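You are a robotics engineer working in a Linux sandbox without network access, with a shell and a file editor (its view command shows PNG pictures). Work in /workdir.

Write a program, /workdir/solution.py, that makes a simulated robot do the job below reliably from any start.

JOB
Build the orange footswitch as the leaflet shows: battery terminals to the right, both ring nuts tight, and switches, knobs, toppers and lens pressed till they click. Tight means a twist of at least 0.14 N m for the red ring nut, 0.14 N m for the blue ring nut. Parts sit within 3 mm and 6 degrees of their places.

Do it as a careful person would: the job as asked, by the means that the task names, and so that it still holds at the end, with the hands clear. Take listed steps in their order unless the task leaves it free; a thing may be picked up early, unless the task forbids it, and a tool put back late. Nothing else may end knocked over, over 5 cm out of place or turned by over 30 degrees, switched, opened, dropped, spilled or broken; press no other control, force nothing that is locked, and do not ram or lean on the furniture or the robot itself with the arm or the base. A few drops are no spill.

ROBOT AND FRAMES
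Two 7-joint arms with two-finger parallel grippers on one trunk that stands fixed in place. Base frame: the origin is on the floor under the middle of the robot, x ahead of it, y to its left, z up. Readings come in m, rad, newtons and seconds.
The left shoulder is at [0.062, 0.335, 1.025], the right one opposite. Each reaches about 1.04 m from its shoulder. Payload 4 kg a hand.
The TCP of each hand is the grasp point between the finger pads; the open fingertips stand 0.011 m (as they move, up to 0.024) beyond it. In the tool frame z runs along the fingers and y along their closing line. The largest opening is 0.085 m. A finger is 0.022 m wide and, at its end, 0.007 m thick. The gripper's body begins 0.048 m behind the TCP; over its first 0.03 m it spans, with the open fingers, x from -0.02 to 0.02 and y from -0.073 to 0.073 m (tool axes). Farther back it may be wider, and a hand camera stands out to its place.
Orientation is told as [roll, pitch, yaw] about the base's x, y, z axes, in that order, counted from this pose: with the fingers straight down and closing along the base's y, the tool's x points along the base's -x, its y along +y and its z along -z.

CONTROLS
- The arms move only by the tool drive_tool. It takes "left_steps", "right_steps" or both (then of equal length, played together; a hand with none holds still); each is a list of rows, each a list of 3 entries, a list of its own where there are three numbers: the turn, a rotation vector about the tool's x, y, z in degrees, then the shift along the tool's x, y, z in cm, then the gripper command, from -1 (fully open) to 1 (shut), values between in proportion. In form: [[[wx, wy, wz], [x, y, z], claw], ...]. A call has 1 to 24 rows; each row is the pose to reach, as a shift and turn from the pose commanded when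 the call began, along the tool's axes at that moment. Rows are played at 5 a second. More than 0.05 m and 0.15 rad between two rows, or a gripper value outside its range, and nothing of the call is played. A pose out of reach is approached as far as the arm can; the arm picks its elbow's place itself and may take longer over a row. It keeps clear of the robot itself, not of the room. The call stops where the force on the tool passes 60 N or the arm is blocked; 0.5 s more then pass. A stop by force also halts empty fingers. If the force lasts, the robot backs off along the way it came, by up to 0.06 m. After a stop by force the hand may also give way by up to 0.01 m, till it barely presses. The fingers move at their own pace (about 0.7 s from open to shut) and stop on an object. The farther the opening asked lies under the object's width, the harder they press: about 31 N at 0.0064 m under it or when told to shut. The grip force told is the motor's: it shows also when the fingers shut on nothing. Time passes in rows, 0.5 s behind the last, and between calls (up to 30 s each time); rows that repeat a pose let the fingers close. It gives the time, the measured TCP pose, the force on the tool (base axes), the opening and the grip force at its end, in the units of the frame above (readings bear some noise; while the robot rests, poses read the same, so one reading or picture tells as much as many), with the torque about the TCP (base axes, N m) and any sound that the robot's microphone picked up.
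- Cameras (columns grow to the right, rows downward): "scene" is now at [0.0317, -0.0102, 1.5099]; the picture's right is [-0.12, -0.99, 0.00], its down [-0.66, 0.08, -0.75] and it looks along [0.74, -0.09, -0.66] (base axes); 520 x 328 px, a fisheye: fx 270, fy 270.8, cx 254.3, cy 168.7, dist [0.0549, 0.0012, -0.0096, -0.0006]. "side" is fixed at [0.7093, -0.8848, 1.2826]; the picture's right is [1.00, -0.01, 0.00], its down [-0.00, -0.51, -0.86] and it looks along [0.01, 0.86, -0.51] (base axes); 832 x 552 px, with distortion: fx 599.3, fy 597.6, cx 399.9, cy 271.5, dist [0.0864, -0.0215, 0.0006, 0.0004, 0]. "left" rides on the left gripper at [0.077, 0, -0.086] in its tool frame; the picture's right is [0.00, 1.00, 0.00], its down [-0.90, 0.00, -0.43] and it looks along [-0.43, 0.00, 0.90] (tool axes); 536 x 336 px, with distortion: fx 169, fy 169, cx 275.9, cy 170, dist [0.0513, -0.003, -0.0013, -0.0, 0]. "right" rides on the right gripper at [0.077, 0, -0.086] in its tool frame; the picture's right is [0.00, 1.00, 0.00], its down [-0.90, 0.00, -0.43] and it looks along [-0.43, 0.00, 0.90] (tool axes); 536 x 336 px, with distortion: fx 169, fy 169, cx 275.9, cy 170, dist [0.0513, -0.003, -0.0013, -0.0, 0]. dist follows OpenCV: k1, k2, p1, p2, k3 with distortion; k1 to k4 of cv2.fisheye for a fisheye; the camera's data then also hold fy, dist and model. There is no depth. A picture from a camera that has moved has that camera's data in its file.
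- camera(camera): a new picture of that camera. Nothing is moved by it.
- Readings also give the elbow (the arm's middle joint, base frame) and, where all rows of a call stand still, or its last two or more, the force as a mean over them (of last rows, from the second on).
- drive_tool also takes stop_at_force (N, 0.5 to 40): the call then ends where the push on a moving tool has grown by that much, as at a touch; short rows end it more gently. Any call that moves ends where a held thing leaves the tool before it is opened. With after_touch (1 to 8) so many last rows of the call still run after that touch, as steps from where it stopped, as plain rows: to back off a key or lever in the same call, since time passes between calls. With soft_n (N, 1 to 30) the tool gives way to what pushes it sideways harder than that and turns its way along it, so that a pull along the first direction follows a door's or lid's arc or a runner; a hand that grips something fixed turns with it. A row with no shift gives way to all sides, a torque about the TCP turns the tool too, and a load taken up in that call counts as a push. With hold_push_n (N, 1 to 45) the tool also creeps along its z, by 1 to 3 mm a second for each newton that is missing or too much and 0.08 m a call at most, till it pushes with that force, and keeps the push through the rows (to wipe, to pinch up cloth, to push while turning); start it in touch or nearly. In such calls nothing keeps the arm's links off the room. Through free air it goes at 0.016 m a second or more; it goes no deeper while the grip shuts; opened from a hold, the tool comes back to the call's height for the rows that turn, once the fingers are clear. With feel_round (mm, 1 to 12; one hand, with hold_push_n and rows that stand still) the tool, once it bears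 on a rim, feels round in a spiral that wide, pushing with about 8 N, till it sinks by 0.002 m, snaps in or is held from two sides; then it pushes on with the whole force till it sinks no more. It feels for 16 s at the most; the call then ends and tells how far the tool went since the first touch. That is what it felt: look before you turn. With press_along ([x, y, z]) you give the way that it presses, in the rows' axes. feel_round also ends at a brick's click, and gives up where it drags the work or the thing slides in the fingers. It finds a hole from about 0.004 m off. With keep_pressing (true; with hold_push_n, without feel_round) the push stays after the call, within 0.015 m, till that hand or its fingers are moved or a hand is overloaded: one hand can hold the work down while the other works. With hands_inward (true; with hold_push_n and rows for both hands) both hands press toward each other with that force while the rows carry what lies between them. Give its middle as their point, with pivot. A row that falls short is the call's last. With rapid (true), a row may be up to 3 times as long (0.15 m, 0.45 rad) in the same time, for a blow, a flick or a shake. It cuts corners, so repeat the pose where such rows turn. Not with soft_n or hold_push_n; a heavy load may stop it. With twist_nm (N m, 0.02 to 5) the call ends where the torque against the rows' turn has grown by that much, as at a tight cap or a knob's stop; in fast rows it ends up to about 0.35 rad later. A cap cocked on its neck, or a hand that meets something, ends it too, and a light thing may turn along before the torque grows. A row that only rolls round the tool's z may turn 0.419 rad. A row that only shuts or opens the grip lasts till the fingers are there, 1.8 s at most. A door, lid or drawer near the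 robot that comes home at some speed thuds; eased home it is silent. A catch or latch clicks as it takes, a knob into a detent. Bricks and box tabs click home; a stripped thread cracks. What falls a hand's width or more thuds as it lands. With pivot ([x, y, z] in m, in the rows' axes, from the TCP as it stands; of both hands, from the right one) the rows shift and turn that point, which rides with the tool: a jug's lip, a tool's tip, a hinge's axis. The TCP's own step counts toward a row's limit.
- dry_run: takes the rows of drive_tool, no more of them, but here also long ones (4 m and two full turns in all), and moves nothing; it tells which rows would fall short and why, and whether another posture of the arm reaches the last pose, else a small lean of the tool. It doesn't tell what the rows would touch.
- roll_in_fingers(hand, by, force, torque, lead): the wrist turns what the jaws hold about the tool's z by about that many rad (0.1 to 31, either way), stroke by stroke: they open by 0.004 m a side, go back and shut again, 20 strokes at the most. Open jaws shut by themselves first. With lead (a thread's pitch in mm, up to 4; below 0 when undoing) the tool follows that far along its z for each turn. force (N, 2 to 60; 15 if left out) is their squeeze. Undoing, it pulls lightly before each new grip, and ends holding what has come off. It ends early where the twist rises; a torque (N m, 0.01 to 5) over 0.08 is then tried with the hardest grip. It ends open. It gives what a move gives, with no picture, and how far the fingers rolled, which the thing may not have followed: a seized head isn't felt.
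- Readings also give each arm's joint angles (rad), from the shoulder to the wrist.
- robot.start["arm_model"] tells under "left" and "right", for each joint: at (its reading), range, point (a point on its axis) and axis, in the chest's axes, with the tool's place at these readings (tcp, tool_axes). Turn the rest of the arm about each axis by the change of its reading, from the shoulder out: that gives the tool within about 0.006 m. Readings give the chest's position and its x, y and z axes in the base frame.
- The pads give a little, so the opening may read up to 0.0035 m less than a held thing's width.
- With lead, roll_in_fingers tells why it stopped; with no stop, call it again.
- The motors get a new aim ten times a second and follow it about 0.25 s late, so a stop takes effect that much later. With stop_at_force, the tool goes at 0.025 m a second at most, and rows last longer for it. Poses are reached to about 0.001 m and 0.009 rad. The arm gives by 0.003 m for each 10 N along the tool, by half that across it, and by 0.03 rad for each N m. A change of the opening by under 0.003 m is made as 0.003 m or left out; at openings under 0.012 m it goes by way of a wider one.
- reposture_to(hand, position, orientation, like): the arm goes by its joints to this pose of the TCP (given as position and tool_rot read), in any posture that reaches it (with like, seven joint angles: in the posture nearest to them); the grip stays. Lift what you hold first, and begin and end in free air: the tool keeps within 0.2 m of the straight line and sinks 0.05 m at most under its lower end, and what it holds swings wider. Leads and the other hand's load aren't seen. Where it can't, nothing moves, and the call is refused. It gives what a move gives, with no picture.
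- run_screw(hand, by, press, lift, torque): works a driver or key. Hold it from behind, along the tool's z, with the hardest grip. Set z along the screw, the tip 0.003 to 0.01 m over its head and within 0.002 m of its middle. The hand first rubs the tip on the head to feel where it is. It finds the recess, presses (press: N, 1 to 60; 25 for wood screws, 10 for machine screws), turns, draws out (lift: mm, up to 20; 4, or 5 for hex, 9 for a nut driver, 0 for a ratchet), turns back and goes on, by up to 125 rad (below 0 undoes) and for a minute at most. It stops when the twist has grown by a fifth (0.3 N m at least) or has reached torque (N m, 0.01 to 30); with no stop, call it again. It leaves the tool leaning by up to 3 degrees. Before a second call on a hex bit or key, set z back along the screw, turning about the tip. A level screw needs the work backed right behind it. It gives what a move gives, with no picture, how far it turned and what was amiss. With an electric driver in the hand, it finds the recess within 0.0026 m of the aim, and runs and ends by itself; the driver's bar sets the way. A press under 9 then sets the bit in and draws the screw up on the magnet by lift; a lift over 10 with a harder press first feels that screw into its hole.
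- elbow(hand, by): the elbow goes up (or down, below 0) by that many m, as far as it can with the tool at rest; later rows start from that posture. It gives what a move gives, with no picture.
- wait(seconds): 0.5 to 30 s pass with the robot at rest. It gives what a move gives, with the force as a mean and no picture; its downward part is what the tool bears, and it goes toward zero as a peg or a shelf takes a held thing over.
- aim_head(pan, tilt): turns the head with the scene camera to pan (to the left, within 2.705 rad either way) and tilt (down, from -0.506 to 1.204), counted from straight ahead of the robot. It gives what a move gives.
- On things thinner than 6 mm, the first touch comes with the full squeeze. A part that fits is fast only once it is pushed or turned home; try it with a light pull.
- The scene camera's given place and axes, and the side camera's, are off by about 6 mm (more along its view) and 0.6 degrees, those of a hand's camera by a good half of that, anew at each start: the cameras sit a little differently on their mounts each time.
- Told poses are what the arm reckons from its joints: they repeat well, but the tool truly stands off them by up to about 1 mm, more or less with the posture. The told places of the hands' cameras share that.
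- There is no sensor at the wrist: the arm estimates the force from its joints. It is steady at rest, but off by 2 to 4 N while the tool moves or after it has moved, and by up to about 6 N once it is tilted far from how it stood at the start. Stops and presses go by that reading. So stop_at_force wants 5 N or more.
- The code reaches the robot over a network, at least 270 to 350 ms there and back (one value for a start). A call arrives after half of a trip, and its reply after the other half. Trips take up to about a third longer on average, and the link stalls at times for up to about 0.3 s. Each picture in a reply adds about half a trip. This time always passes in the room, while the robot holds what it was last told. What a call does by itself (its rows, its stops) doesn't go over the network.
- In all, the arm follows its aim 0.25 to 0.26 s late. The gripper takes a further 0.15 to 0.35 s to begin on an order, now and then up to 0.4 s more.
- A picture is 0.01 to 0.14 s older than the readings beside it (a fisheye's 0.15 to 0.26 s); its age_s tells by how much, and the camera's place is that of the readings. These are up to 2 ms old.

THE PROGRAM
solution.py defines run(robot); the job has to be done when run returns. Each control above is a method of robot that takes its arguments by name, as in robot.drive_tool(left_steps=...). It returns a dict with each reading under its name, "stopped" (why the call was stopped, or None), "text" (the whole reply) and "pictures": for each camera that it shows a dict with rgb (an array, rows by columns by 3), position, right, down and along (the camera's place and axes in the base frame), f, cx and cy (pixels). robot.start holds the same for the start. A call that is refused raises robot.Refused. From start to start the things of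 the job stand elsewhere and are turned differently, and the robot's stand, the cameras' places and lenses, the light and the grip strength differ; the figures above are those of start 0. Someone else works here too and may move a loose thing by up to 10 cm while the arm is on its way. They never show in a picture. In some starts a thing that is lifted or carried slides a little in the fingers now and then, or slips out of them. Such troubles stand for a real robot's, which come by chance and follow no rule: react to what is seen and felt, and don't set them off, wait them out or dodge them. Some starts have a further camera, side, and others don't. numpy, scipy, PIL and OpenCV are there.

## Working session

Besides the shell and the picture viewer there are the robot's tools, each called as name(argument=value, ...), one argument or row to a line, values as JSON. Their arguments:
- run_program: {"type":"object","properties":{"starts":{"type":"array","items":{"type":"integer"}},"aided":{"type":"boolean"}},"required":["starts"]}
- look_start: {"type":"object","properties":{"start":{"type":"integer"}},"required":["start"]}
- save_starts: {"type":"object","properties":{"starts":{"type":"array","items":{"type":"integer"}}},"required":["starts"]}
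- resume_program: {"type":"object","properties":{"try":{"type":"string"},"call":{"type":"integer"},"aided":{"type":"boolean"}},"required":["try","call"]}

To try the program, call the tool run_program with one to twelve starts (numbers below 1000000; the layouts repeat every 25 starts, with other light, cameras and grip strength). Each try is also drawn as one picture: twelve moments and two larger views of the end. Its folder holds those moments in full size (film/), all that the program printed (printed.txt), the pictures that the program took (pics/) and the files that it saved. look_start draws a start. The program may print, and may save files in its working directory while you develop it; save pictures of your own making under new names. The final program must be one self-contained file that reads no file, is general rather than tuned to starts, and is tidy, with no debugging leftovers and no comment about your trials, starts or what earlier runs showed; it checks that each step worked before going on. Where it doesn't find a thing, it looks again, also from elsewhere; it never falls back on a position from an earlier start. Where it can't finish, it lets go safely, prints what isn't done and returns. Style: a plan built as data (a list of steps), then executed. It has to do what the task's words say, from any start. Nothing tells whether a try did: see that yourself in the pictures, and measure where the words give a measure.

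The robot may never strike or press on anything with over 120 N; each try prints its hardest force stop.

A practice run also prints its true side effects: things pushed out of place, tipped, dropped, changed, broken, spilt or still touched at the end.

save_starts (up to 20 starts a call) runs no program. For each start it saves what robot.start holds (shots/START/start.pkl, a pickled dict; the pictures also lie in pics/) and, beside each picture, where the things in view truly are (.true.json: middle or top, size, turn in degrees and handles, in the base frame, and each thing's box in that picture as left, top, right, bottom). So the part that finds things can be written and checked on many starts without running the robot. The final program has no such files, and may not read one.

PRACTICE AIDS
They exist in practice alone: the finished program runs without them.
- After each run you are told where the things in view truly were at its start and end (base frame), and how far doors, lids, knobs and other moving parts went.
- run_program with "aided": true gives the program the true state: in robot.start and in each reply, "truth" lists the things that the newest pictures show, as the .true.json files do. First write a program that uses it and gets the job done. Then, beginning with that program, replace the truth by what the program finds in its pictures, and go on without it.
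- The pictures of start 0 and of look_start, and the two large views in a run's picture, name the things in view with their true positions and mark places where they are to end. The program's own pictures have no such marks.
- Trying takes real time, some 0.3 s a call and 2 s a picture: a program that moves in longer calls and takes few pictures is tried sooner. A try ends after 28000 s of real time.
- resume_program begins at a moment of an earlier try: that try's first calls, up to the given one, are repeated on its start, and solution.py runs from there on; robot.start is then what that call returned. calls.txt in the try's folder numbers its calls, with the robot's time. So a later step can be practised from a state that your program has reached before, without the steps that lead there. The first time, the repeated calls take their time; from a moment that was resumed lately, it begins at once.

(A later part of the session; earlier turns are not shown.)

```bash
cd /workdir/dev; ls; wc -l src/*; cat src/30_arm*
```

```text
ML.pkl
MR.pkl
a.png
alldata.pkl
alldata.py
b.png
bat1.py
bat2.py
build.py
c.png
cal1.py
cal2.py
cal3.py
cal4.py
cal9022.pkl
dbg1.py
det1.py
det2.py
det3.py
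ds.py
e1.py
e2.py
e3.py
e4.py
e5.py
e_a.py
e_b.py
e_c.py
e_d.py
ed.py
el.py
ft1.py
ft2.py
g1.py
g2.py
geo.py
h1.py
h2.py
kin.py
lens1.py
lens2.py
lens3.py
lensdata.pkl
lensdata.py
lf.py
lib0.py
lib1.py
lint.py
look1.py
look2.py
look3.py
look4.py
look5.py
look6.py
m0.png
m1.png
m1.py
m2.png
mk.sh
mont.py
nv.py
old
p1.txt
p2.txt
pl1.py
pl2.py
pv.py
q.py
reg.py
reg_after.txt
reg_before.txt
rx1.py
rx2.py
side1.py
sl1.py
src
sum.sh
t8021.py
t8021b.py
t_dev.py
t_survey.py
tr1.py
truth.py
truth.txt
tune1.py
tune2.py
tune3.py
tune4.py
vt.py
w1.py
w2.py
w3.py
w4.py
x1.py
x_r.pkl
  114 src/10_base.py
   98 src/15_shapes.py
  340 src/20_vision.py
  303 src/25_scene.py
  236 src/30_arm.py
  193 src/40_planner.py
   43 src/50_plan.py
  216 src/60_bench.py
  192 src/70_porter.py
  197 src/80_builder.py
   12 src/90_main.py
 1944 total


# ------------------------------------------------------------------ the arms

FINGERS_DOWN = np.diag([-1.0, 1.0, -1.0])
UPPER_ARM, FOREARM, WRIST_TO_TCP = 0.4208, 0.3144, 0.3095
WORK_REACH, TRAVEL_REACH = 0.728, 0.733
# The room to the left of the plate: how far off the wall is, and the nearest corner of the shelf on it.
WALL, SHELF = 0.74, np.array([0.22, 0.51, 1.33])
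# The push that makes a part click (N).
PUSH = 37
# The ring nuts: their thread's pitch and length, and the twist they get (N m), safely over the 0.14 asked for.
PITCH, THREAD, TWIST = 1 * MM, 6.5 * MM, 0.25


def tool_axes(yaw):
    """Axes of a tool with its fingers down; at a yaw of zero its camera is on the robot's side."""
    return turn(yaw * EZ) @ FINGERS_DOWN


def approach(T):
    """The way out for open fingers: upward, but along the pads."""
    return unit(EZ - T[2, 1] * T[:3, 1])


def between(start, goal, step, turns=0):
    """Tool poses on the straight way from start to goal, with so many full turns added to its roll."""
    lean, shift = swing(start[:3, 2], goal[:3, 2]), goal[:3, 3] - start[:3, 3]
    roll = heading((turn(lean) @ start[:3, :3]).T @ goal[:3, 0]) + 2 * np.pi * turns
    count = int(np.ceil(max(np.linalg.norm(shift) / step, np.hypot(np.linalg.norm(lean), roll) / 0.14, 1)))
    return [pose(start[:3, 3] + f * shift, turn(f * lean) @ start[:3, :3] @ turn(f * roll * EZ))
            for f in np.arange(1, count + 1) / count]


class Setback(Exception):
    """Something didn't go as planned; the step may be tried again."""


class Link:
    """The robot, its latest readings, and whether the last telling sound was that of a part clicking home."""

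    def __init__(self, robot):
        self.robot, self.readings, self.clicked = robot, dict(robot.start), False

    def call(self, control, **arguments):
        try:
            reply = getattr(self.robot, control)(**arguments)
        except self.robot.Refused as refusal:
            raise Setback(f"a call was refused: {refusal}") from refusal
        self.readings.update(reply)
        for sound in re.findall("click|snap|pop", " ".join(re.findall("heard:.*", reply["text"]))):
            self.clicked = sound != "pop"
        return reply


class Load:
    """A thing in the fingers: its pose in the tool frame, its width when it sits square between the pads,
    and the tool's pose where it was taken. `sag` is the room that it gets in case it swings down in the grip."""

    def __init__(self, thing, held, width, origin):
        self.thing, self.held, self.width, self.origin = thing, held, width, origin
        self.sag = 0.5 * max(thing.kind.radius - 0.02, 0)


class Arm:
    """One arm. Its poses are those that its camera's data imply, which the readings miss by `bias`.

    `aim` is the pose last commanded, and `plate` is where this arm sees the plate.
    """

    def __init__(self, link, hand):
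        self.link, self.hand, self.side = link, hand, 1 if hand == "left" else -1
        self.camera, self.plate = Camera(), pose([0.7, 0, BENCH_HEIGHT])
        self.shoulder = np.array(link.readings["chest position"]) + [0.060, 0.330 * self.side, 0]
        self.bias = np.zeros(3)
        self.aim, self.opening, self.load, self.parked = self.tool, self.width, None, False

    def read(self, name):
        return self.link.readings[f"{self.hand}_{name}"]

    @property
    def tool(self):
        R = Rotation.from_euler("xyz", self.read("tool_rot")).as_matrix() @ FINGERS_DOWN
        return pose(self.read("position") + self.bias, R)

    @property
    def width(self):
        return float(self.read("width"))

    @property
    def roll(self):
        """The last joint's angle, growing with the tool's yaw."""
        return -self.side * self.read("joint angles")[6]

    def posture(self, T):
        """For tool poses T and a raised elbow: the elbow, the wrist, and the last joint's angle."""
        wrist = T[..., :3, 3] - WRIST_TO_TCP * T[..., :3, 2]
        far = np.linalg.norm(wrist - self.shoulder, axis=-1, keepdims=True)
        out = (wrist - self.shoulder) / far
        cos = np.clip((UPPER_ARM ** 2 + far ** 2 - FOREARM ** 2) / (2 * UPPER_ARM * far), -1, 1)
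        elbow = self.shoulder + UPPER_ARM * (cos * out + np.sqrt(1 - cos ** 2) * unit(EZ - out * out[..., 2:]))
        forearm = wrist - elbow
        return elbow, wrist, np.arctan2((forearm * T[..., :3, 1]).sum(-1), (forearm * T[..., :3, 0]).sum(-1))

    def reaches(self, T, reach=WORK_REACH):
        """Whether the arm can work at these poses, clear of its limits, the room and the other arm."""
        elbow, wrist, roll = self.posture(T)
        far, forearm, z = np.linalg.norm(wrist - self.shoulder, axis=-1), unit(wrist - elbow), T[..., :3, 2]
        straight = (forearm * z).sum(-1)
        folded = (unit(np.cross(np.cross(elbow - self.shoulder, forearm), forearm)) * z).sum(-1)
        to_shelf = np.linalg.norm(np.maximum((elbow - SHELF - self.plate[1, 3] * EY) * [1, -1, -1], 0), axis=-1)
        aside = wrist[..., 1] - self.plate[1, 3]
        return ((far < reach) & (far > 0.42) & (straight < 0.92) & (straight > -0.3) & (folded > -0.1)
                & (abs(roll) < 2.65) & (to_shelf > 0.13) & (aside < WALL - 0.13) & (self.side * aside > -0.2))

    def within_reach(self, T, reach=TRAVEL_REACH):
        """T, drawn toward the shoulder as far as needed."""
        span = T[:3, 3] - WRIST_TO_TCP * T[:3, 2] - self.shoulder
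        level = np.hypot(*span[:2])
        excess = level - np.sqrt(max(reach ** 2 - span[2] ** 2, 0.04))
        return shifted(T, -max(excess, 0) / level * span * [1, 1, 0])

    def route(self, start, goal, step):
        """Poses from the present posture to the goal, rolling the way round that the last joint allows."""
        path = between(start, goal, step)
        joint = np.unwrap(self.posture(np.array([start] + path))[2])
        end = joint[-1] + 2 * np.pi * np.round((self.roll - joint[0]) / (2 * np.pi))
        if abs(end) < np.pi or abs(joint[-1] - joint[0]) < 0.3:
            return path
        return between(start, goal, step, np.sign(end))

    def play(self, path, opening=None, late=0, **options):
        """Plays the poses as rows, with a new opening `late` rows on. Returns why the arm stopped early, or None."""
        for done in range(0, len(path), 22):
            rows, back = [], inv(self.aim)
            for n, T in enumerate(path[done:done + 22], done):
                if opening is not None and n >= late:
                    self.opening = opening
                step, claw = back @ T, float(np.clip(1 - 2 * self.opening / 0.0853, -1, 1))
                rows.append([(turn_of(step[:3, :3]) / DEG).tolist(), (100 * step[:3, 3]).tolist(), claw])
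            reply = self.link.call("drive_tool", **{f"{self.hand}_steps": rows}, **options)
            stopped = reply["stopped"] or "".join(re.findall("out of reach.*", reply["text"]))
            self.aim = self.on_line(self.aim, T) if "row's line" in stopped else self.tool if stopped else T
            if self.load and (self.width < self.load.width - 4 * MM or "left the tool" in stopped):
                raise Setback(f"the {self.load.thing.name} slipped in the fingers")
            if stopped:
                return stopped
        return None

    def on_line(self, start, goal):
        """The pose on the straight way from start to goal that the tool has got to."""
        way = unit(goal[:3, 3] - start[:3, 3])
        return shifted(start, way * (way @ (self.tool - start)[:3, 3]))

    def move(self, path, opening=None, settle=0, late=0):
        """Moves through free air, and learns from where the tool ends how it follows its aim."""
        before, path = self.aim, [self.within_reach(T) for T in path]
        stopped = self.play(path + [path[-1]] * settle, opening, late)
        if stopped:
            raise Setback(f"the {self.hand} arm was stopped: {stopped}")
        miss = np.r_[self.tool[:3, 3] - self.aim[:3, 3], turn_of(self.tool[:3, :3] @ self.aim[:3, :3].T)]
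        turned = np.linalg.norm(turn_of(before[:3, :3] @ self.aim[:3, :3].T)) > 2 * DEG
        trust = [0.4 if np.linalg.norm(miss[:3]) < 1.5 * MM else 0.9] * 3
        trust += [0.9 if np.linalg.norm(miss[3:]) > 0.014 else 0.3 * turned] * 3
        self.aim = nudged(self.aim, miss * trust)

    def sweep(self, path, opening, late):
        """A long move. Turning a leaning tool makes the elbow wander, so it is brought back up on the way."""
        done, wander = 0, 0.0
        self.raise_elbow()
        for n, (a, b) in enumerate(zip(path, path[1:-1]), 1):
            wander += np.linalg.norm(turn_of(a[:3, :3].T @ b[:3, :3])) * np.hypot(*b[:2, 2])
            if wander > 0.5:
                self.move(path[done:n + 1], opening, late=late - done)
                self.raise_elbow()
                done, wander = n, 0.0
        self.move(path[done:], opening, settle=2, late=late - done)
        self.raise_elbow()

    def go(self, goal, opening=None, settle=0, step=0.045):
        self.move(self.route(self.aim, goal, step), opening, settle)

    def rise(self, distance):
        """Goes up slowly, along the pads, and gives up if something holds the hand back."""
        goal = self.within_reach(shifted(self.aim, distance * approach(self.aim)))
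        if self.play(between(self.aim, goal, 5 * MM), stop_at_force=20):
            raise Setback(f"the {self.hand} hand is held back")

    def touch(self, goal, force, beyond=0.0, step=2.5 * MM):
        """Moves to the goal, and `beyond` under it, till it pushes with this force. Ends without a push,
        and returns how far the tool stays over the goal. An early stop counts only if it happens again."""
        for _ in range(2):
            stopped = self.play(between(self.aim, shifted(goal, -beyond * EZ), step), stop_at_force=force)
            if not stopped or self.tool[2, 3] - goal[2, 3] < 4 * MM:
                break
        if not stopped and self.tool[2, 3] - self.aim[2, 3] > 2 * MM:
            self.play([shifted(self.aim, (self.tool[2, 3] - self.aim[2, 3] - MM) * EZ)] * 2)
        return self.tool[2, 3] - goal[2, 3]

    def push(self):
        self.touch(self.aim, PUSH, 0.016, 1.5 * MM)

    def feel_round(self, force):
        """Pushes down while feeling round for a way in."""
        self.play([self.aim] * 8, hold_push_n=force, feel_round=3, press_along=(-self.aim[2, :3]).tolist())

    def turn_nut(self, by):
        """Rolls a nut along its thread, till it is tight at most. Returns whether the twist got that high."""
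        reply = self.link.call("roll_in_fingers", hand=self.hand, by=by, force=15, torque=TWIST,
                               lead=float(np.sign(by)) * PITCH / MM)
        self.aim = self.tool
        return "torque asked for" in (reply["stopped"] or "")

    def grip(self, opening):
        self.play([self.aim], opening)
        return self.width

    def raise_elbow(self):
        """Brings the elbow back up where it has wandered sideways."""
        if np.linalg.norm(self.posture(self.tool)[0] - self.read("elbow")) > 0.05:
            goal = self.aim
            self.link.call("elbow", hand=self.hand, by=0.2)
            self.aim = self.tool
            self.go(goal)

    def look(self):
        view = View(self.link.call("camera", camera=self.hand)["pictures"][self.hand], self.camera, self.width)
        miss = view.tool[:3, 3] - self.tool[:3, 3]
        self.bias = self.bias + 0.7 * miss
        self.aim = shifted(self.aim, 0.7 * miss)
        return view

    def camera_over(self, point, yaw, height):
        """The tool pose that has the camera this high over the point."""
        R = tool_axes(yaw)
        return self.within_reach(pose(point + height * EZ - R @ MOUNT[:3, 3], R), WORK_REACH)
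```

```bash
cd /workdir/dev; cat src/40_planner* src/50_plan*
```

```text
# ------------------------------------------------------------------ how to take things

# Points on the palm, the camera and the wrist. They lie too far apart to meet a thin obstacle unless it is widened.
BULK = np.vstack([skin(body, 18 * MM) for body in (
    finger_bodies(0)[-1], box((58, 98), 30, (-116, -78)), barrel((84, -95), (96, -190), sides=8))])


@functools.lru_cache(None)
def gripper_points(*openings):
    """Points on the whole gripper, with the fingers at these openings (mm)."""
    points = []
    for opening in openings:
        tip, link, knuckle = finger_bodies(opening * MM)[:3]
        near = np.vstack([skin(tip, 3.5 * MM), skin(link, 6 * MM)])
        points.append(near[near[:, 2] > tip_depth(opening * MM) - 0.022])
    points = np.vstack(points + [skin(knuckle, 9 * MM)])
    return np.vstack([points, points * [1, -1, 1], BULK])


def overlap(T, points, relief):
    """How far each tool pose has to rise for these points of the tool to clear the relief."""
    rises = [np.zeros(0)]
    for done in range(0, len(T), 200):
        part = T[done:done + 200]
        X = points @ part[:, :3, :3].transpose(0, 2, 1) + part[:, None, :3, 3]
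        rises.append((relief.at(X) - X[..., 2]).max(1))
    return np.concatenate(rises)


class Handling:
    """The grips for a kind of thing: tool poses in its frame, with the widths that the fingers meet.

    `across` lists the axes to close along and the widths there. With the thing upright, the
    fingertips stay `low` over its foot. It may be let go `slack` over its seat, and `drop` over
    the board when it is stood up. `risks` are the costs of the grips that a round thing may be squeezed out of.
    """

    def __init__(self, kind, across, low, tilts=(0, 7, 14, 22, 32), slack=1.5, drop=0):
        self.kind, self.slack, self.drop, grips = kind, slack * MM, drop * MM, []
        for axis, width in across:
            for y in (axis, -axis)[:1 if kind.spins > 1 else 2]:
                ups = [up for up in np.vstack([np.eye(3), -np.eye(3)]) if abs(up @ y) < 0.5 and self.lies_on(up)]
                for up, tilt in itertools.product(ups, np.union1d(tilts, np.negative(tilts)) * DEG):
                    room = self.depth(up) - (low if up[2] > 0.5 else 2.5) * MM - 0.011 * abs(np.sin(tilt))
                    z = turn(tilt * y) @ -up
                    grips.append(self.grip(y, z, z * room / np.cos(tilt), width))
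                for (a, b), lean in itertools.product(itertools.combinations(ups, 2), (24, 30, 37, 53, 60, 66)):
                    if abs(a @ b) < 0.5:
                        z = -(a * np.cos(lean * DEG) + b * np.sin(lean * DEG))
                        tip = sum(-up * (self.depth(up) - 1.5 * MM + self.drop * (up[2] > 0.5)
                                         - 0.011 * abs(np.cross(y, z) @ up)) for up in (a, b))
                        grips.append(self.grip(y, z, tip, width))
        self.tools, self.widths = (np.array(column) for column in zip(*grips))
        along = self.tools[:, :3, 2]
        past_middle = (self.tools[:, :3, 3] * along).sum(1) + tip_depth(self.widths * MM)
        bite = past_middle + 0.7 * kind.middle * abs(along[:, 2])
        self.risks = np.maximum(4 - bite / MM, 0) ** 2 * (kind.spins == 24)

    def lies_on(self, up):
        return any(abs(up[2] - rest[2]) < 0.3 and (self.kind.spins > 1 or up @ rest > 0.9) for rest in self.kind.rests)

    def depth(self, up):
        return -(self.kind.corners @ up).min()

    @staticmethod
    def grip(y, z, tip, width):
        return pose(tip - tip_depth(width * MM) * z, np.c_[np.cross(y, z), y, z]), width


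# A pick, and the tool's pose at the seat if the thing can go there in this grip.
Move = collections.namedtuple("Move", "arm width pick place")
# The costs of one more move, and of mounting a thing straight from an uncertain pose.
MOVE_COST, DOUBT = 10, 30
# How much wider than a thing the fingers may open (mm), and how far they may be skewed against its sides (degrees).
SPARES, SKEWS = (12, 8, 5), (0, -7, 7, -14, 14, -20, 20, -26, 26)


class Planner:
    """Finds the cheapest chain of picks and placings that brings a step's part to its seat.

    Tool poses that resemble the `shunned` ones cost more. `stops` are the poses in which the part can be
    put down on the way, and `onward` tells what the rest of the chain costs from each.
    """

    def __init__(self, scene, arms, step, shunned):
        self.scene, self.arms, self.step, self.shunned = scene, arms, step, shunned
        self.handling, self.kind, self.here = step.handling, step.thing.kind, step.thing.pose
        self.hard = scene.obstacles(step.thing)
        self.near, self.broad = self.hard.widened(3), self.hard.widened(10)
        self.stops, self.onward = None, None

    def costs(self, poses, rise, strain, headroom=0.05, skews=(0,), grips=None):
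        """For each pose, arm and grip: the cost of having the tool there, and the tool's pose.

        The tool may stand `rise` higher than the grip asks. `strain` is the cost of leaning it,
        and the arm must be able to go `headroom` up from there.
        """
        tools, widths, risks = grips or (self.handling.tools, self.handling.widths, self.handling.risks)
        spins = np.array([spun(2 * np.pi * k / self.kind.spins) for k in range(self.kind.spins)])
        leans = np.array([pose(R=turn(skew * DEG * EX)) for skew in skews])
        tips = np.array([pose(EZ * (tip_depth(w * MM) - 0.008)) for w in widths])[:, None]
        variants = spins[None, :, None] @ (tools[:, None] @ tips @ leans @ np.linalg.inv(tips))[:, None]
        T = (poses[:, None, None, None] @ variants).reshape(len(poses), len(tools), -1, 4, 4)
        tilt = np.degrees(np.arccos(np.clip(-T[..., 2, 2], -1, 1)))
        cost = strain * tilt ** 2 + 0.03 * np.tile(np.square(skews), len(spins)) + 20 * T[..., 2, 1] ** 2
        for bad in self.shunned:
            cost += 15 * ((np.linalg.norm(T[..., :3, :3] - bad[:3, :3], axis=(-2, -1)) < 0.5)
                          & (np.linalg.norm(T[..., :3, 3] - bad[:3, 3], axis=-1) < 0.04))
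        sound = (tilt < 70) & (T[..., 2, 0] > -0.57) & (abs(T[..., 2, 1]) < 0.55)
        reached = np.zeros((len(self.arms),) + sound.shape, bool)
        for mask, arm in zip(reached, self.arms):
            raised = T[sound] + pose(headroom * EZ) - np.eye(4)
            mask[sound] = arm.reaches(T[sound]) & arm.reaches(raised, TRAVEL_REACH - MM)
        for width in np.unique(widths):
            chosen = reached.any(0) & (widths == width)[:, None]
            snug, wide = (gripper_points(width, width + spare) for spare in (SPARES[-1], SPARES[0]))
            need = np.maximum(overlap(T[chosen], snug, self.hard), overlap(T[chosen], BULK, self.broad))
            need = np.maximum(need + 0.5 * MM, 0)
            close, cloth = ((overlap(T[chosen], wide, r) + 0.5 * MM - need) / MM for r in (self.near, self.scene.cloth))
            cost[chosen] += np.where(need > rise, np.inf, need / MM)
            cost[chosen] += np.clip(close, 0, 6) + 0.4 * np.clip(cloth, 0, 40)
            T[chosen, 2, 3] += need
        cost = np.where(reached, cost + risks[:, None], np.inf)
        if len(poses) == 1:
            cost += [0.3 * abs(arm.posture(T)[2] - arm.roll) for arm in self.arms]
        best = T[np.arange(len(poses))[:, None], np.arange(len(tools)), cost.argmin(-1)]
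        return cost.min(-1).transpose(1, 0, 2), best.transpose(1, 0, 2, 3, 4)

    def on_board(self, P, margin):
        """Whether there is only bare board under the thing in this pose, and so many mm around it."""
        around = apply(P, self.kind.corners)[:, None] + barrel((2 * margin, 0), sides=8)
        return abs(self.hard.under(around.reshape(-1, 3)) - self.scene.level).max() < MM

    def find_stops(self, goal):
        """Poses in which the thing can be put down on free parts of the board."""
        kind, scene = self.kind, self.scene
        spots = apply(scene.plate, [[x * MM, y * MM, 0] for x in range(-360, 361, 40) for y in (-118, -98, -75, 75)])
        detours = sum(np.linalg.norm(spots - P[:3, 3], axis=1) for P in (self.here, goal)) + abs(spots[:, 0] - 0.6)
        ups = [up for up in kind.rests if up[2] > 0.9 or abs(up[2]) < 0.3 and self.here[2, 2] < 0.7]
        axes = [scene.plate[:3, :3] @ turn(yaw * DEG * EZ) @ turn(swing(up, EZ))
                for up in ups for yaw in np.arange(0, 360 / (kind.spins if up[2] > 0.9 else 1), 22.5)]
        stops, used = [], []
        for spot in spots[np.argsort(detours)]:
            if len(used) < 10 and all(np.linalg.norm(spot - other) > 0.05 for other in used):
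                poses = [pose(spot - kind.lowest(R) * EZ, R) for R in axes]
                fitting = [P for P in poses if self.on_board(P, 15)]
                stops += fitting
                used += [spot] * bool(fitting)
        return np.array(stops).reshape(-1, 4, 4)

    def by_stops(self, goal, end):
        """For each arm and grip: the cost of going on to the seat by way of one or more stops."""
        self.stops = self.find_stops(goal)
        if not len(self.stops):
            return np.inf
        cost, _ = self.costs(self.stops, self.handling.drop + 1.5 * MM, 0.0015)
        way = 8 * sum(np.linalg.norm((self.stops - P)[:, :3, 3], axis=1) for P in (self.here, goal))
        via = np.inf
        for _ in range(3):
            self.onward = (cost + np.minimum(end, via)).min((1, 2)) + way + MOVE_COST
            via = (cost + self.onward[:, None, None]).min(0)
        return via

    def first_move(self, straight=True):
        """The first move of the cheapest chain, if there is one. It leads `straight` to the seat only if allowed."""
        kind, here, goal = self.kind, self.here, self.step.seat(self.scene.plate)
        rise = max(0.3 * np.ptp(apply(here, kind.pieces[0].corners)[:, 2]), STAND_HEIGHT if kind.stand else 3 * MM)
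        start, picks = (a[0] for a in self.costs(here[None], rise, 0.0015))
        end, places = (a[0] for a in self.costs(goal[None], self.handling.slack, 0.02, self.step.entry + 0.025))
        certain = here[2, 2] > 0.995 and self.on_board(here, 1)
        total = start + end + DOUBT * (not certain) + 1000 * (not straight)
        if not kind.stand and total.min() > min(start.min(), 5) + MOVE_COST:
            start, skewed = (a[0] for a in self.costs(here[None], rise, 0.0015, skews=SKEWS))
            roundabout = start + self.by_stops(goal, end)
            if roundabout.min() < total.min():
                total, picks, places = roundabout, skewed, np.full(total.shape, None)
        if not np.isfinite(total.min()):
            return None
        a, g = np.unravel_index(total.argmin(), total.shape)
        if DEBUG: print("plan cost", round(start[a, g], 1), round(total[a, g], 1), certain)  #DBG
        return Move(self.arms[a], self.handling.widths[g], picks[a, g], places[a, g])

    def stop_for(self, arm):
        """Where best to put down the thing as it is held: its pose there, and the tool's."""
        grips = inv(arm.load.held)[None], np.array([round(arm.width / MM)]), np.zeros(1)
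        cost, tools = (a[:, self.arms.index(arm), 0]
                       for a in self.costs(self.stops, self.handling.drop + 5 * MM, 0.0015, grips=grips))
        n = (cost + self.onward).argmin()
        if not np.isfinite(cost[n]):
            raise Setback(f"no place to put the {self.step.thing.name} down was found")
        return self.stops[n], tools[n]


# ------------------------------------------------------------------ the plan

class Step:
    """A step of the leaflet: the `action` ("lay", "press" or "screw") that mounts a part.

    `place` is where the part's foot ends, in mm in the plate's frame, and `entry` how much higher it
    first meets its seat. `hides` is the earlier step whose part lies loose under this one.
    """

    def __init__(self, action, name, handling, place, entry, hides=None):
        self.action, self.thing, self.handling = action, Thing(name, handling.kind), handling
        self.place, self.entry, self.hides = np.array(place) * MM, entry * MM, hides
        self.setbacks = 0

    def seat(self, plate):
        return plate @ pose(self.place + self.thing.kind.middle * EZ)


def make_plan():
    battery = Handling(BATTERY, [(EY, 26), (EX, 49), (EZ, 17)], 4, slack=7)
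    switches = {colour: Handling(switch(colour), [(EY, 20)], 7) for colour in BUSHINGS}
    card = Handling(CARD, [(EY, 44)], -5)
    cover = Handling(COVER, [(EY, 57)], 12, (0, 7, 14, 22, 32, 42, 52))
    washer = Handling(WASHER, [(EY, 27)], -6.5, (0, 7, 14), slack=9)
    nuts = {colour: Handling(nut(colour), [(EY, 24)], 1.5) for colour in BUSHINGS}
    knob = Handling(KNOB, [(EY, 19)], 4)
    toppers = {colour: Handling(topper(colour), [(EY, 22)], 3) for colour in BUSHINGS}
    lens = Handling(LENS, [(EY, 12)], 2.5, drop=5)
    lay_battery = Step("lay", "battery", battery, (0, 0, 3.5), 10)
    lay_card = Step("lay", "card", card, (0, 0, 24), 8, hides=lay_battery)
    return [
        lay_battery,
        *[Step("press", f"{c} switch", switches[c], (*at, 16.5), 6) for c, at in BUSHINGS.items()],
        lay_card,
        Step("lay", "cover", cover, (0, 0, 3.5), 64, hides=lay_card),
        *[Step("lay", "washer", washer, (*at, 43), 24) for at in BUSHINGS.values()],
        *[Step("screw", f"{c} ring nut", nuts[c], (*at, 52), 15) for c, at in BUSHINGS.items()],
        *[Step("press", "knob", knob, (*at, 44), 13) for at in SHAFTS],
        *[Step("press", f"{c} topper", toppers[c], (*at, 58), 9) for c, at in BUSHINGS.items()],
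        Step("press", "lens", lens, (*LED, 43), 9),
    ]
```

```bash
cd /workdir/dev; cat src/60_bench* src/70_porter*
```

```text
# ------------------------------------------------------------------ looking and getting about

class Bench:
    """Both arms at the bench: how they move over it and what they see on it."""

    def __init__(self, robot, things):
        self.link, self.things, self.scene = Link(robot), things, None
        self.arms = [Arm(self.link, hand) for hand in HANDS]

    def get_ready(self):
        """Brings the hands over the bench, finds the plate, calibrates the cameras and surveys the parts."""
        for arm in self.arms:
            arm.go(pose([0.64, np.clip(arm.aim[1, 3], -0.35, 0.15), 0.95], arm.aim[:3, :3]))
        for arm in self.arms:
            arm.go(pose([0.66, arm.side * 0.27, 0.91], tool_axes(np.pi)))
            arm.raise_elbow()
        plate, views = self.seek_plate(), []
        for arm in self.arms[::-1]:
            arm.plate = plate
            seen = self.view_plate(arm) + self.view_side(arm)
            arm.camera.mount, arm.plate, share = calibrate(seen, plate)
            print("calib", arm.hand, round(share, 2), arm.plate[:3, 3], round(np.degrees(heading(arm.plate[:3, 0])), 2))  #DBG
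            if share < 0.4:
                raise Setback(f"the {arm.hand} camera doesn't show the plate clearly")
            arm.go(self.parking(arm))
            arm.parked = True
            views += seen
        both = sum(arm.plate for arm in self.arms)
        self.scene = Scene(pose(both[:3, 3] / 2, turn(heading(both[:3, 0]) * EZ)), self.things)
        self.scene.find_cloth(views)
        self.scene.search(views)
        for t in self.things: print(t.name, t.pose is not None and brief(t.pose))  #DBG

    def seek_plate(self):
        for arm in self.arms[::-1]:
            home = arm.aim
            for x, aside in itertools.product((0.74, 0.62), (0.08, 0.28)):
                arm.go(arm.camera_over(np.array([x, arm.side * aside, BENCH_HEIGHT]), np.pi, 0.22), settle=1)
                plate = find_plate(arm.look())
                if plate is not None:
                    return plate
            arm.go(home)
        raise Setback("the plate isn't to be seen")

    def view_plate(self, arm):
        views, outward = [], np.pi - arm.side * np.pi / 2
        for x, aside, yaw, opening in ((0, 0.05, -outward, 0.05), (0.025, 0, np.pi, 0.025), (0, 0.03, outward, WIDEST)):
            arm.go(arm.camera_over(arm.plate[:3, 3] + [x, arm.side * aside, 0], yaw, 0.175), opening, settle=2)
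            views.append(arm.look())
        return views

    def view_side(self, arm):
        """Pictures of the arm's half of the bench."""
        views = []
        for x, aside in ((0.065, 0.12), (-0.075, 0.21), (0.065, 0.30), (-0.055, 0.39)):
            goal = arm.camera_over(arm.plate[:3, 3] + [x, arm.side * aside, 0], np.pi - arm.side * np.pi / 2, 0.205)
            if self.scene:
                self.travel(arm, goal, WIDEST)
            else:
                arm.go(goal, WIDEST, settle=1)
            views.append(arm.look())
        return views

    @staticmethod
    def parking(arm):
        return pose(arm.plate[:3, 3] + [-0.015, arm.side * 0.4, 0.135], tool_axes(np.pi))

    def park(self, arm):
        if not arm.parked:
            self.fly(arm, self.parking(arm))
            arm.parked = True

    def travel(self, arm, goal, opening=None):
        """Takes the arm to a pose, once the other one is out of the way."""
        for other in self.arms:
            if other is not arm:
                self.park(other)
        arm.parked = False
        self.fly(arm, goal, opening)

    def fly(self, arm, goal, opening=None):
        """Goes up, over all that is or may be on the bench, and down, swinging out no farther than needed."""
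        points, step, margin = gripper_points(40, 85), 0.045, 0.012
        if arm.load:
            points = np.vstack([points, apply(arm.load.held, arm.load.thing.kind.skin[::5])])
            step, margin = 0.03, margin + arm.load.sag
        farthest = max(0.88, *(apply(T, points)[:, 0].max() for T in (arm.aim, goal)))

        def across(height):
            a, b = (shifted(T, max(height - T[2, 3], 0) * EZ) for T in (arm.aim, goal))
            return [shifted(T, min(farthest - apply(T, points)[:, 0].max(), 0) * EX)
                    for T in [a] + arm.route(a, b, step)]

        path = across(0)
        dense = np.array([shifted(a, f * (b - a)[:3, 3]) for a, b in zip(path, path[1:]) for f in (0, 0.33, 0.67)]
                         + [goal])
        tallest = max((X[:, 2].max() for X in self.scene.bodies(t for t in self.things if not t.mounted)), default=0)
        far = np.linalg.norm((goal - arm.aim)[:2, 3]) > 0.1
        rise = overlap(dense, points, self.scene.clutter(tallest * far)) + margin
        ascent = []
        if rise.max() > 0:
            path = across((dense[:, 2, 3] + rise)[rise > 0].max())
            ascent = between(arm.aim, path[0], step)
            path += path[-1:] + between(path[-1], goal, step)
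        arm.sweep(ascent + path, opening, len(ascent))

    def vantage(self, arm, point, earlier, side):
        """A tool pose that shows the point closely and at a slant: from the given `side` (a direction, or zero),
        and from another side than the earlier views."""
        axes = [turn(-lean * DEG * EY) @ tool_axes(yaw * DEG) for lean in (0, 20, 40) for yaw in range(0, 360, 15)]
        rays = [MOUNT[:3, :3] @ [0, np.sin(a), np.cos(a)] for a in np.radians([-20, -5, 7])]
        options = [(pose(point - R @ (MOUNT[:3, 3] + far * ray), R), R @ ray, far)
                   for R, ray, far in itertools.product(axes, rays, (0.135, 0.15, 0.17, 0.2, 0.24, 0.3))]
        T, ray, far = (np.array(column) for column in zip(*options))
        line = point - ray[:, None] * np.arange(0.04, 0.13, 0.01)[:, None]
        cost = far / 0.01 + 0.5 * abs(arm.posture(T)[2] - arm.roll) + 12 * (1 + T[:, 2, 2])
        cost += 10 * (self.scene.cloth.at(line) > line[..., 2]).any(1) + 12 * abs(np.arccos(-ray[:, 2]) - 0.55)
        cost += 20 * (ray * side).sum(1)
        for view in earlier:
            cost += 12 * np.clip(1 - np.arccos(np.clip(ray @ unit(point - view.eye[:3, 3]), -1, 1)) / 0.75, 0, 1)
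        fits = arm.reaches(T) & (ray[:, 2] < -0.55)
        fits[fits] = overlap(T[fits], gripper_points(85), self.scene.clutter()) < -0.012
        if not fits.any():
            raise Setback(f"the {arm.hand} hand can't get a view of {point.round(2)}")
        return T[np.where(fits, cost, np.inf).argmin()]

    def nearest_arm(self, point):
        return self.arms[0] if point[1] > 0 else self.arms[1]

    def view_point(self, arm, point, earlier=(), side=0):
        self.travel(arm, self.vantage(arm, point, earlier, side), WIDEST)
        return arm.look()

    def see_plate(self, arm, view):
        """Follows the plate, which has some play in its jig: by the sockets, or by the cover once that is on."""
        cover = [t for t in self.things if t.mounted and t.kind is COVER]
        kind, place = (LID, inv(self.scene.plate) @ cover[0].pose) if cover else (PLATE, np.eye(4))
        front = self.scene.bodies(t for t in self.things if t.mounted
                                  and (t.pose[2, 3] > self.scene.level + 0.04 or not cover))
        if arm.load:
            front += [apply(view.tool @ arm.load.held, piece.corners) for piece in arm.load.thing.kind.pieces]
        free = view.free & ~view.paint(front, inv(view.eye), 1)

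        def moved(plate, x):
            return nudged(plate, [x[0], x[1], 0, 0, 0, x[2]])

        x, share = fit(lambda x: [Sight(view, kind, inv(view.eye) @ moved(arm.plate, x) @ place, free)],  #DBG
                       [MM, MM, 0.01], (4, 3, 2), 12)  #DBG
        print("plate", (x[:2] / MM).round(1), round(x[2] / DEG, 2), round(share, 2)); NOTE("plate", view, kind, moved(arm.plate, x) @ place, free)  #DBG
        x, _ = fit(lambda x: [Sight(view, kind, inv(view.eye) @ moved(arm.plate, x) @ place, free)],
                   [MM, MM, 0.01], (4, 3, 2), 12)
        for each in self.arms:
            each.plate = moved(each.plate, x)

    def survey(self):
        """Looks over the whole bench anew, for all parts that are still loose."""
        views = []
        for arm in sorted(self.arms, key=lambda arm: arm.parked):
            views += [self.view_point(arm, arm.plate[:3, 3] + [0, arm.side * 0.05, 0.04])] + self.view_side(arm)
        for thing in self.things:
            if not thing.mounted:
                thing.forget()
        self.scene.search(views)
        for t in self.things: t.mounted or print("  survey", t.name, t.pose is not None and brief(t.pose))  #DBG

    def seek(self, thing):
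        """Looks at one part of the bench after another, beginning where the thing last was, till it is found."""
        centre = self.scene.plate[:3, 3]
        trace = centre if thing.trace is None else np.r_[thing.trace[:2], self.scene.level]
        points = [centre + [x, y, 0] for x in (-0.14, 0, 0.14) for y in np.linspace(-0.48, 0.48, 7)]
        views = []
        for point in [trace, trace] + sorted(points, key=lambda point: np.linalg.norm(point - trace)):
            views = views[-1:] + [self.view_point(self.nearest_arm(point), point, views[-1:])]
            self.scene.search(views)
            print("seek", thing.name, point.round(2), thing.pose is not None and brief(thing.pose))  #DBG
            if thing.pose is not None:
                return
        raise Setback(f"the {thing.name} isn't to be found")

    def examine(self, thing, arm):
        """Looks closely at where the thing was, from more sides if it lies oddly or its pose is in doubt.
        Returns whether it is still there."""
        scene, was = self.scene, thing.pose[:3, 3]
        support, views = scene.support(thing), []
        for count in (2, 3, 4):
            point = thing.pose[:3, 3]
            while len(views) < count:
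                views.append(self.view_point(arm, point, views))
            (value, P), *rivals = scene.rank_poses(thing, point, views, support)
            print("examine", thing.name, len(views), round(value, 2), P is not None and brief(P)); P is not None and [NOTE("exam", q.view, thing, P, q.free) for q in scene.witness(thing, point, views)(P)]; TRUE(thing, P)  #DBG
            if value < 0.3:
                break
            thing.pose = P
            usual = value > 0.78 and P[2, 2] > -0.1 and abs(P[2, :3]).max() > 0.998
            in_doubt = any(other > value - 0.04 and thing.kind.apart(P, Q) > 1 for other, Q in rivals)
            if not in_doubt and (usual or count > 2):
                break
        if value > FOUND - 0.1:
            thing.views = views
            return np.linalg.norm(P[:2, 3] - was[:2]) < 0.03
        scene.mirages.append((thing.kind, was))
        thing.forget()
        scene.search(views)
        return False

    def locate(self, thing, arm=None):
        """Makes sure where the thing lies now, as this arm sees it if it is still there."""
        for _ in range(5):
            if thing.pose is None:
                self.seek(thing)
            if self.examine(thing, arm or self.nearest_arm(thing.pose[:3, 3])):
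                return
            arm = None
        raise Setback(f"the {thing.name} isn't to be made out")


# ------------------------------------------------------------------ taking parts and putting them down

ASKEW = 10 * DEG


class Porter(Bench):
    """Takes parts and puts them down. `shunned` are the tool poses that went wrong with the part at hand."""

    def __init__(self, robot, things):
        super().__init__(robot, things)
        self.shunned = []

    @staticmethod
    def span(kind, held):
        """How far a thing in this pose in the tool frame reaches toward each pad."""
        x, y, z = apply(held, kind.skin).T
        y = y[(abs(x) < 0.014) & (z < 0.026)]
        return np.array([y.min(initial=0), y.max(initial=0)])

    def opening_for(self, thing, T):
        """How far to open the fingers round the thing, and the tool pose T raised as that asks for."""
        girth, hard = 2 * abs(self.span(thing.kind, inv(T) @ thing.pose)).max(), self.scene.obstacles(thing)
        openings = [min(round(girth / MM + spare), 85) for spare in SPARES]
        near = [overlap(T[None], gripper_points(opening), hard.widened(2))[0] for opening in openings]
        opening = openings[np.argmin(np.maximum(near, 0) - np.array(SPARES) * 0.1 * MM)]
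        rise = np.clip(overlap(T[None], gripper_points(opening), hard)[0], 0, 3 * MM)
        return opening * MM, shifted(T, rise * approach(T))

    @staticmethod
    def clearance(thing, T, opening):
        """How far the tool has to rise from T for its fingertips to be well over the thing."""
        top = apply(thing.pose, thing.kind.corners)[:, 2].max()
        return max(top + 8 * MM - apply(T, finger_bodies(opening)[0])[:, 2].min(), 0.012)

    def centre_load(self, arm):
        """Follows how the pads push the held thing: to their middle, and square to them as far as its width shows."""
        load, kind = arm.load, arm.load.thing.kind
        y, excess = load.held[1, :3], arm.width - load.width
        axis = unit(y * [1, 1, 0]) if kind.spins == 24 else np.round(y / abs(y).max() * 0.51)
        kept = excess / max(np.ptp(self.span(kind, load.held)) - load.width, excess) if excess > MM else 0
        load.held = nudged(load.held, np.r_[0, 0, 0, (1 - kept) * swing(load.held[:3, :3] @ axis, EY)])
        load.held[1, 3] -= self.span(kind, load.held).mean() if kept else load.held[1, 3]

    def last_look(self, arm, thing):
        """How the thing's pose has to be corrected, or None if it isn't there any more."""
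        view, point = arm.look(), thing.pose[:3, 3]
        views = [view] + [v for v in thing.views if v.camera is arm.camera]
        P = slide(thing.pose, self.scene.witness(thing, point, views, 2))
        value = score(self.scene.witness(thing, point, [view])(P))
        print("hover", round(value, 2), brief(P), ((P - thing.pose)[:3, 3] / MM).round(1)); [NOTE("hover", q.view, thing, P, q.free) for q in self.scene.witness(thing, point, [view])(P)]  #DBG
        if value < 0.2 or np.linalg.norm(P[:3, 3] - point) > 5 * MM:
            return None
        round_and_upright = thing.kind.spins == 24 and abs(P[2, 2]) > 0.9
        return pose(P[:3, 3] - point) if round_and_upright else P @ inv(thing.pose)

    def pick(self, thing, move, seen=True):
        """Takes the thing, after a last look if it has been `seen` where it lies.

        Returns whether that went as planned. If not, the hand is empty and clear of the thing.
        """
        arm = move.arm
        opening, T = self.opening_for(thing, move.pick)
        over = self.clearance(thing, T, opening)
        self.travel(arm, shifted(T, max(over + 4 * MM, 0.025) * approach(T)), max(opening, 0.045))
        correction = self.last_look(arm, thing) if seen else np.eye(4)
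        if correction is None:
            return False
        thing.pose, T = correction @ thing.pose, correction @ T
        arm.go(shifted(T, over * approach(T)), opening, settle=2)
        top = apply(thing.pose, thing.kind.pieces[0].corners)[:, 2].max()
        depth = top - apply(T, finger_bodies(opening)[0])[:, 2].min()
        if arm.touch(T, 10, 3 * MM * (depth < 3 * MM), 5 * MM) > max(0.4 * depth, 3 * MM):
            arm.rise(over)
            raise Setback(f"the fingers met something at the {thing.name}")
        T, square = arm.tool, (move.width + 1) * MM
        held = inv(T) @ thing.pose
        if not square - 5 * MM < arm.grip(0) < max(square, np.ptp(self.span(thing.kind, held))) + 2.5 * MM:
            print("wrong width", round(arm.width / MM, 1))  #DBG
            arm.grip(max(opening, arm.width + 5 * MM))
            arm.rise(over)
            return False
        arm.load = Load(thing, held, min(arm.width, square), T)
        self.centre_load(arm)
        print("grip", round(arm.width / MM, 1), np.degrees(turn_of(arm.load.held[:3, :3] @ held[:3, :3].T)).round(1), (arm.load.held - held)[:3, 3].round(4) / MM)  #DBG
        thing.forget()
        return True

    def see_load(self, arm):
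        """Finds how the thing sits in the fingers now, where a long one may have swung down. Returns the view."""
        load, view = arm.load, arm.look()
        self.centre_load(arm)
        free = self.scene.unhidden(view, load.thing, apply(view.tool, load.held[:3, 3]))

        def sights(held):
            return [Sight(view, load.thing.kind, inv(arm.camera.mount) @ held, free)]

        def refined(held, handicap):
            spread = [MM, 0.5 * MM, 2 * MM, 0.01, 0.04, 0.01]
            x, share = fit(lambda x: sights(nudged(held, x)), spread, (9, 6, 4, 3, 3), 16)
            return score(sights(nudged(held, x))) + 0.4 * share - handicap, nudged(held, x)

        results = [refined(load.held, 0)]
        if load.thing.kind.radius > 0.05:
            pivot, down = pose((tip_depth(arm.width) - 0.008) * EZ), -view.tool[2, :3] * [1, 0, 1]
            swung = [shifted(pivot @ pose(R=turn(by * DEG * EY)) @ inv(pivot) @ load.held, sunk * MM * down)
                     for by in range(-42, 43, 6) for sunk in (0, 4, 8)]
            results.append(refined(max(swung, key=lambda held: score(sights(held))), 0.12))
        was = load.held  #DBG
        load.held = max(results, key=first)[1]
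        print("in hand", round(score(sights(was)), 2), round(score(sights(load.held)), 2), ((load.held - was)[:3, 3] / MM).round(1), np.degrees(turn_of(load.held[:3, :3] @ was[:3, :3].T)).round(1), round(arm.width / MM, 1), np.array([r[0] for r in results]).round(2)); NOTE("held", view, load.thing, load.held, free)  #DBG
        return view

    @staticmethod
    def tool_for(load, goal, near):
        """The tool pose nearest to `near` that has the held thing at the goal."""
        T, spins = goal @ inv(load.held), load.thing.kind.spins
        spin = turn_of(goal[:3, :3].T @ near[:3, :3] @ T[:3, :3].T @ goal[:3, :3])[2]
        return goal @ spun(spin - wrap(spin, 2 * np.pi / spins) * (spins < 24)) @ inv(load.held)

    def let_go(self, arm):
        """Opens the fingers a little and draws them out. The thing is taken to lie where it was held."""
        load, arm.load = arm.load, None
        load.thing.pose = arm.tool @ load.held
        opening, _ = self.opening_for(load.thing, arm.tool)
        arm.grip(max(opening, arm.width + 4 * MM))
        arm.rise(self.clearance(load.thing, arm.aim, opening))

    def put_down(self, arm, goal, planned):
        """Stands the held thing on the board in the goal pose, with the tool about as planned.
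        If it hangs askew, the board levels it."""
        load = arm.load
        print("stop", brief(planned, True))  #DBG
        self.shunned.append(planned)
        self.travel(arm, shifted(planned, (0.025 + load.sag) * EZ))
        self.see_load(arm)
        T, force = self.tool_for(load, goal, planned), 6
        if angle(T[:3, 2], planned[:3, 2]) > ASKEW:
            T, force = planned, 15
        else:
            arm.go(shifted(T, 0.02 * EZ))
        if arm.touch(T, force, 4 * MM, 3 * MM) > 8 * MM + 0.2 * load.sag:
            raise Setback(f"something is in the way of putting the {load.thing.name} down")
        self.shunned.pop()
        self.let_go(arm)
        load.thing.pose[2, 3] = self.scene.level - load.thing.kind.lowest(load.thing.pose[:3, :3])

    @staticmethod
    def fingertips_at(arm, point, yaw, opening):
        """The tool pose that has the fingertips at the point, leaning as little as the arm's reach allows."""
        outward = unit((point - arm.shoulder) * [1, 1, 0])
        for lean in (0, 1, 2, 4, 8, 14, 22, 32, 42, 52):
            R = turn(lean * DEG * np.cross(outward, EZ)) @ tool_axes(yaw)
            T = pose(point - tip_depth(opening) * R[:, 2], R)
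            if arm.reaches(T):
                return T
        raise Setback(f"the {arm.hand} hand doesn't reach {point.round(2)}")

    def drag(self, thing):
        """Draws a thing that no grip fits toward the open board, with shut fingertips pressed on its top."""
        middle, body = thing.pose[:3, 3], thing.bodies()[0]
        aside = (middle - self.scene.plate[:3, 3]) * [1, 1, 0]
        way = -EX if aside[0] > 0.1 else unit(aside)
        behind = np.clip(((middle - body) @ way).max() - 6 * MM, 0, 0.025)
        point = np.r_[(middle - behind * way)[:2], body[:, 2].max()]
        arm = self.nearest_arm(point)
        T = self.fingertips_at(arm, point, np.pi, 0)
        print("drag", brief(T, True))  #DBG
        if overlap(T[None], gripper_points(0), self.scene.obstacles(thing))[0] < 2 * MM:
            self.travel(arm, shifted(T, 0.03 * EZ), 0)
            if arm.touch(T, 6, 0.02) < 0.012:
                pressed = shifted(arm.aim, -1.5 * MM * EZ)
                arm.play([pressed] + between(pressed, shifted(pressed, 0.045 * way), 5 * MM), stop_at_force=25)
            arm.rise(0.03)

    def free_hands(self):
        """Puts what is still held back where it was taken from, and notes where a thing was lost."""
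        for arm in self.arms:
            if arm.load and self.link.clicked:
                self.let_go(arm)
            elif arm.load:
                load, arm.load = arm.load, None
                load.thing.trace = arm.tool[:3, 3]
                load.width = min(load.width, arm.grip(0))
                if load.width > MM:
                    arm.load = load
                    way = inv(arm.tool) @ load.origin
                    if np.linalg.norm(way[:3, 3]) > 0.02 or np.linalg.norm(turn_of(way[:3, :3])) > ASKEW:
                        self.travel(arm, shifted(load.origin, (0.03 + load.sag) * EZ))
                    arm.touch(load.origin, 10, 3 * MM)
                    self.let_go(arm)
```

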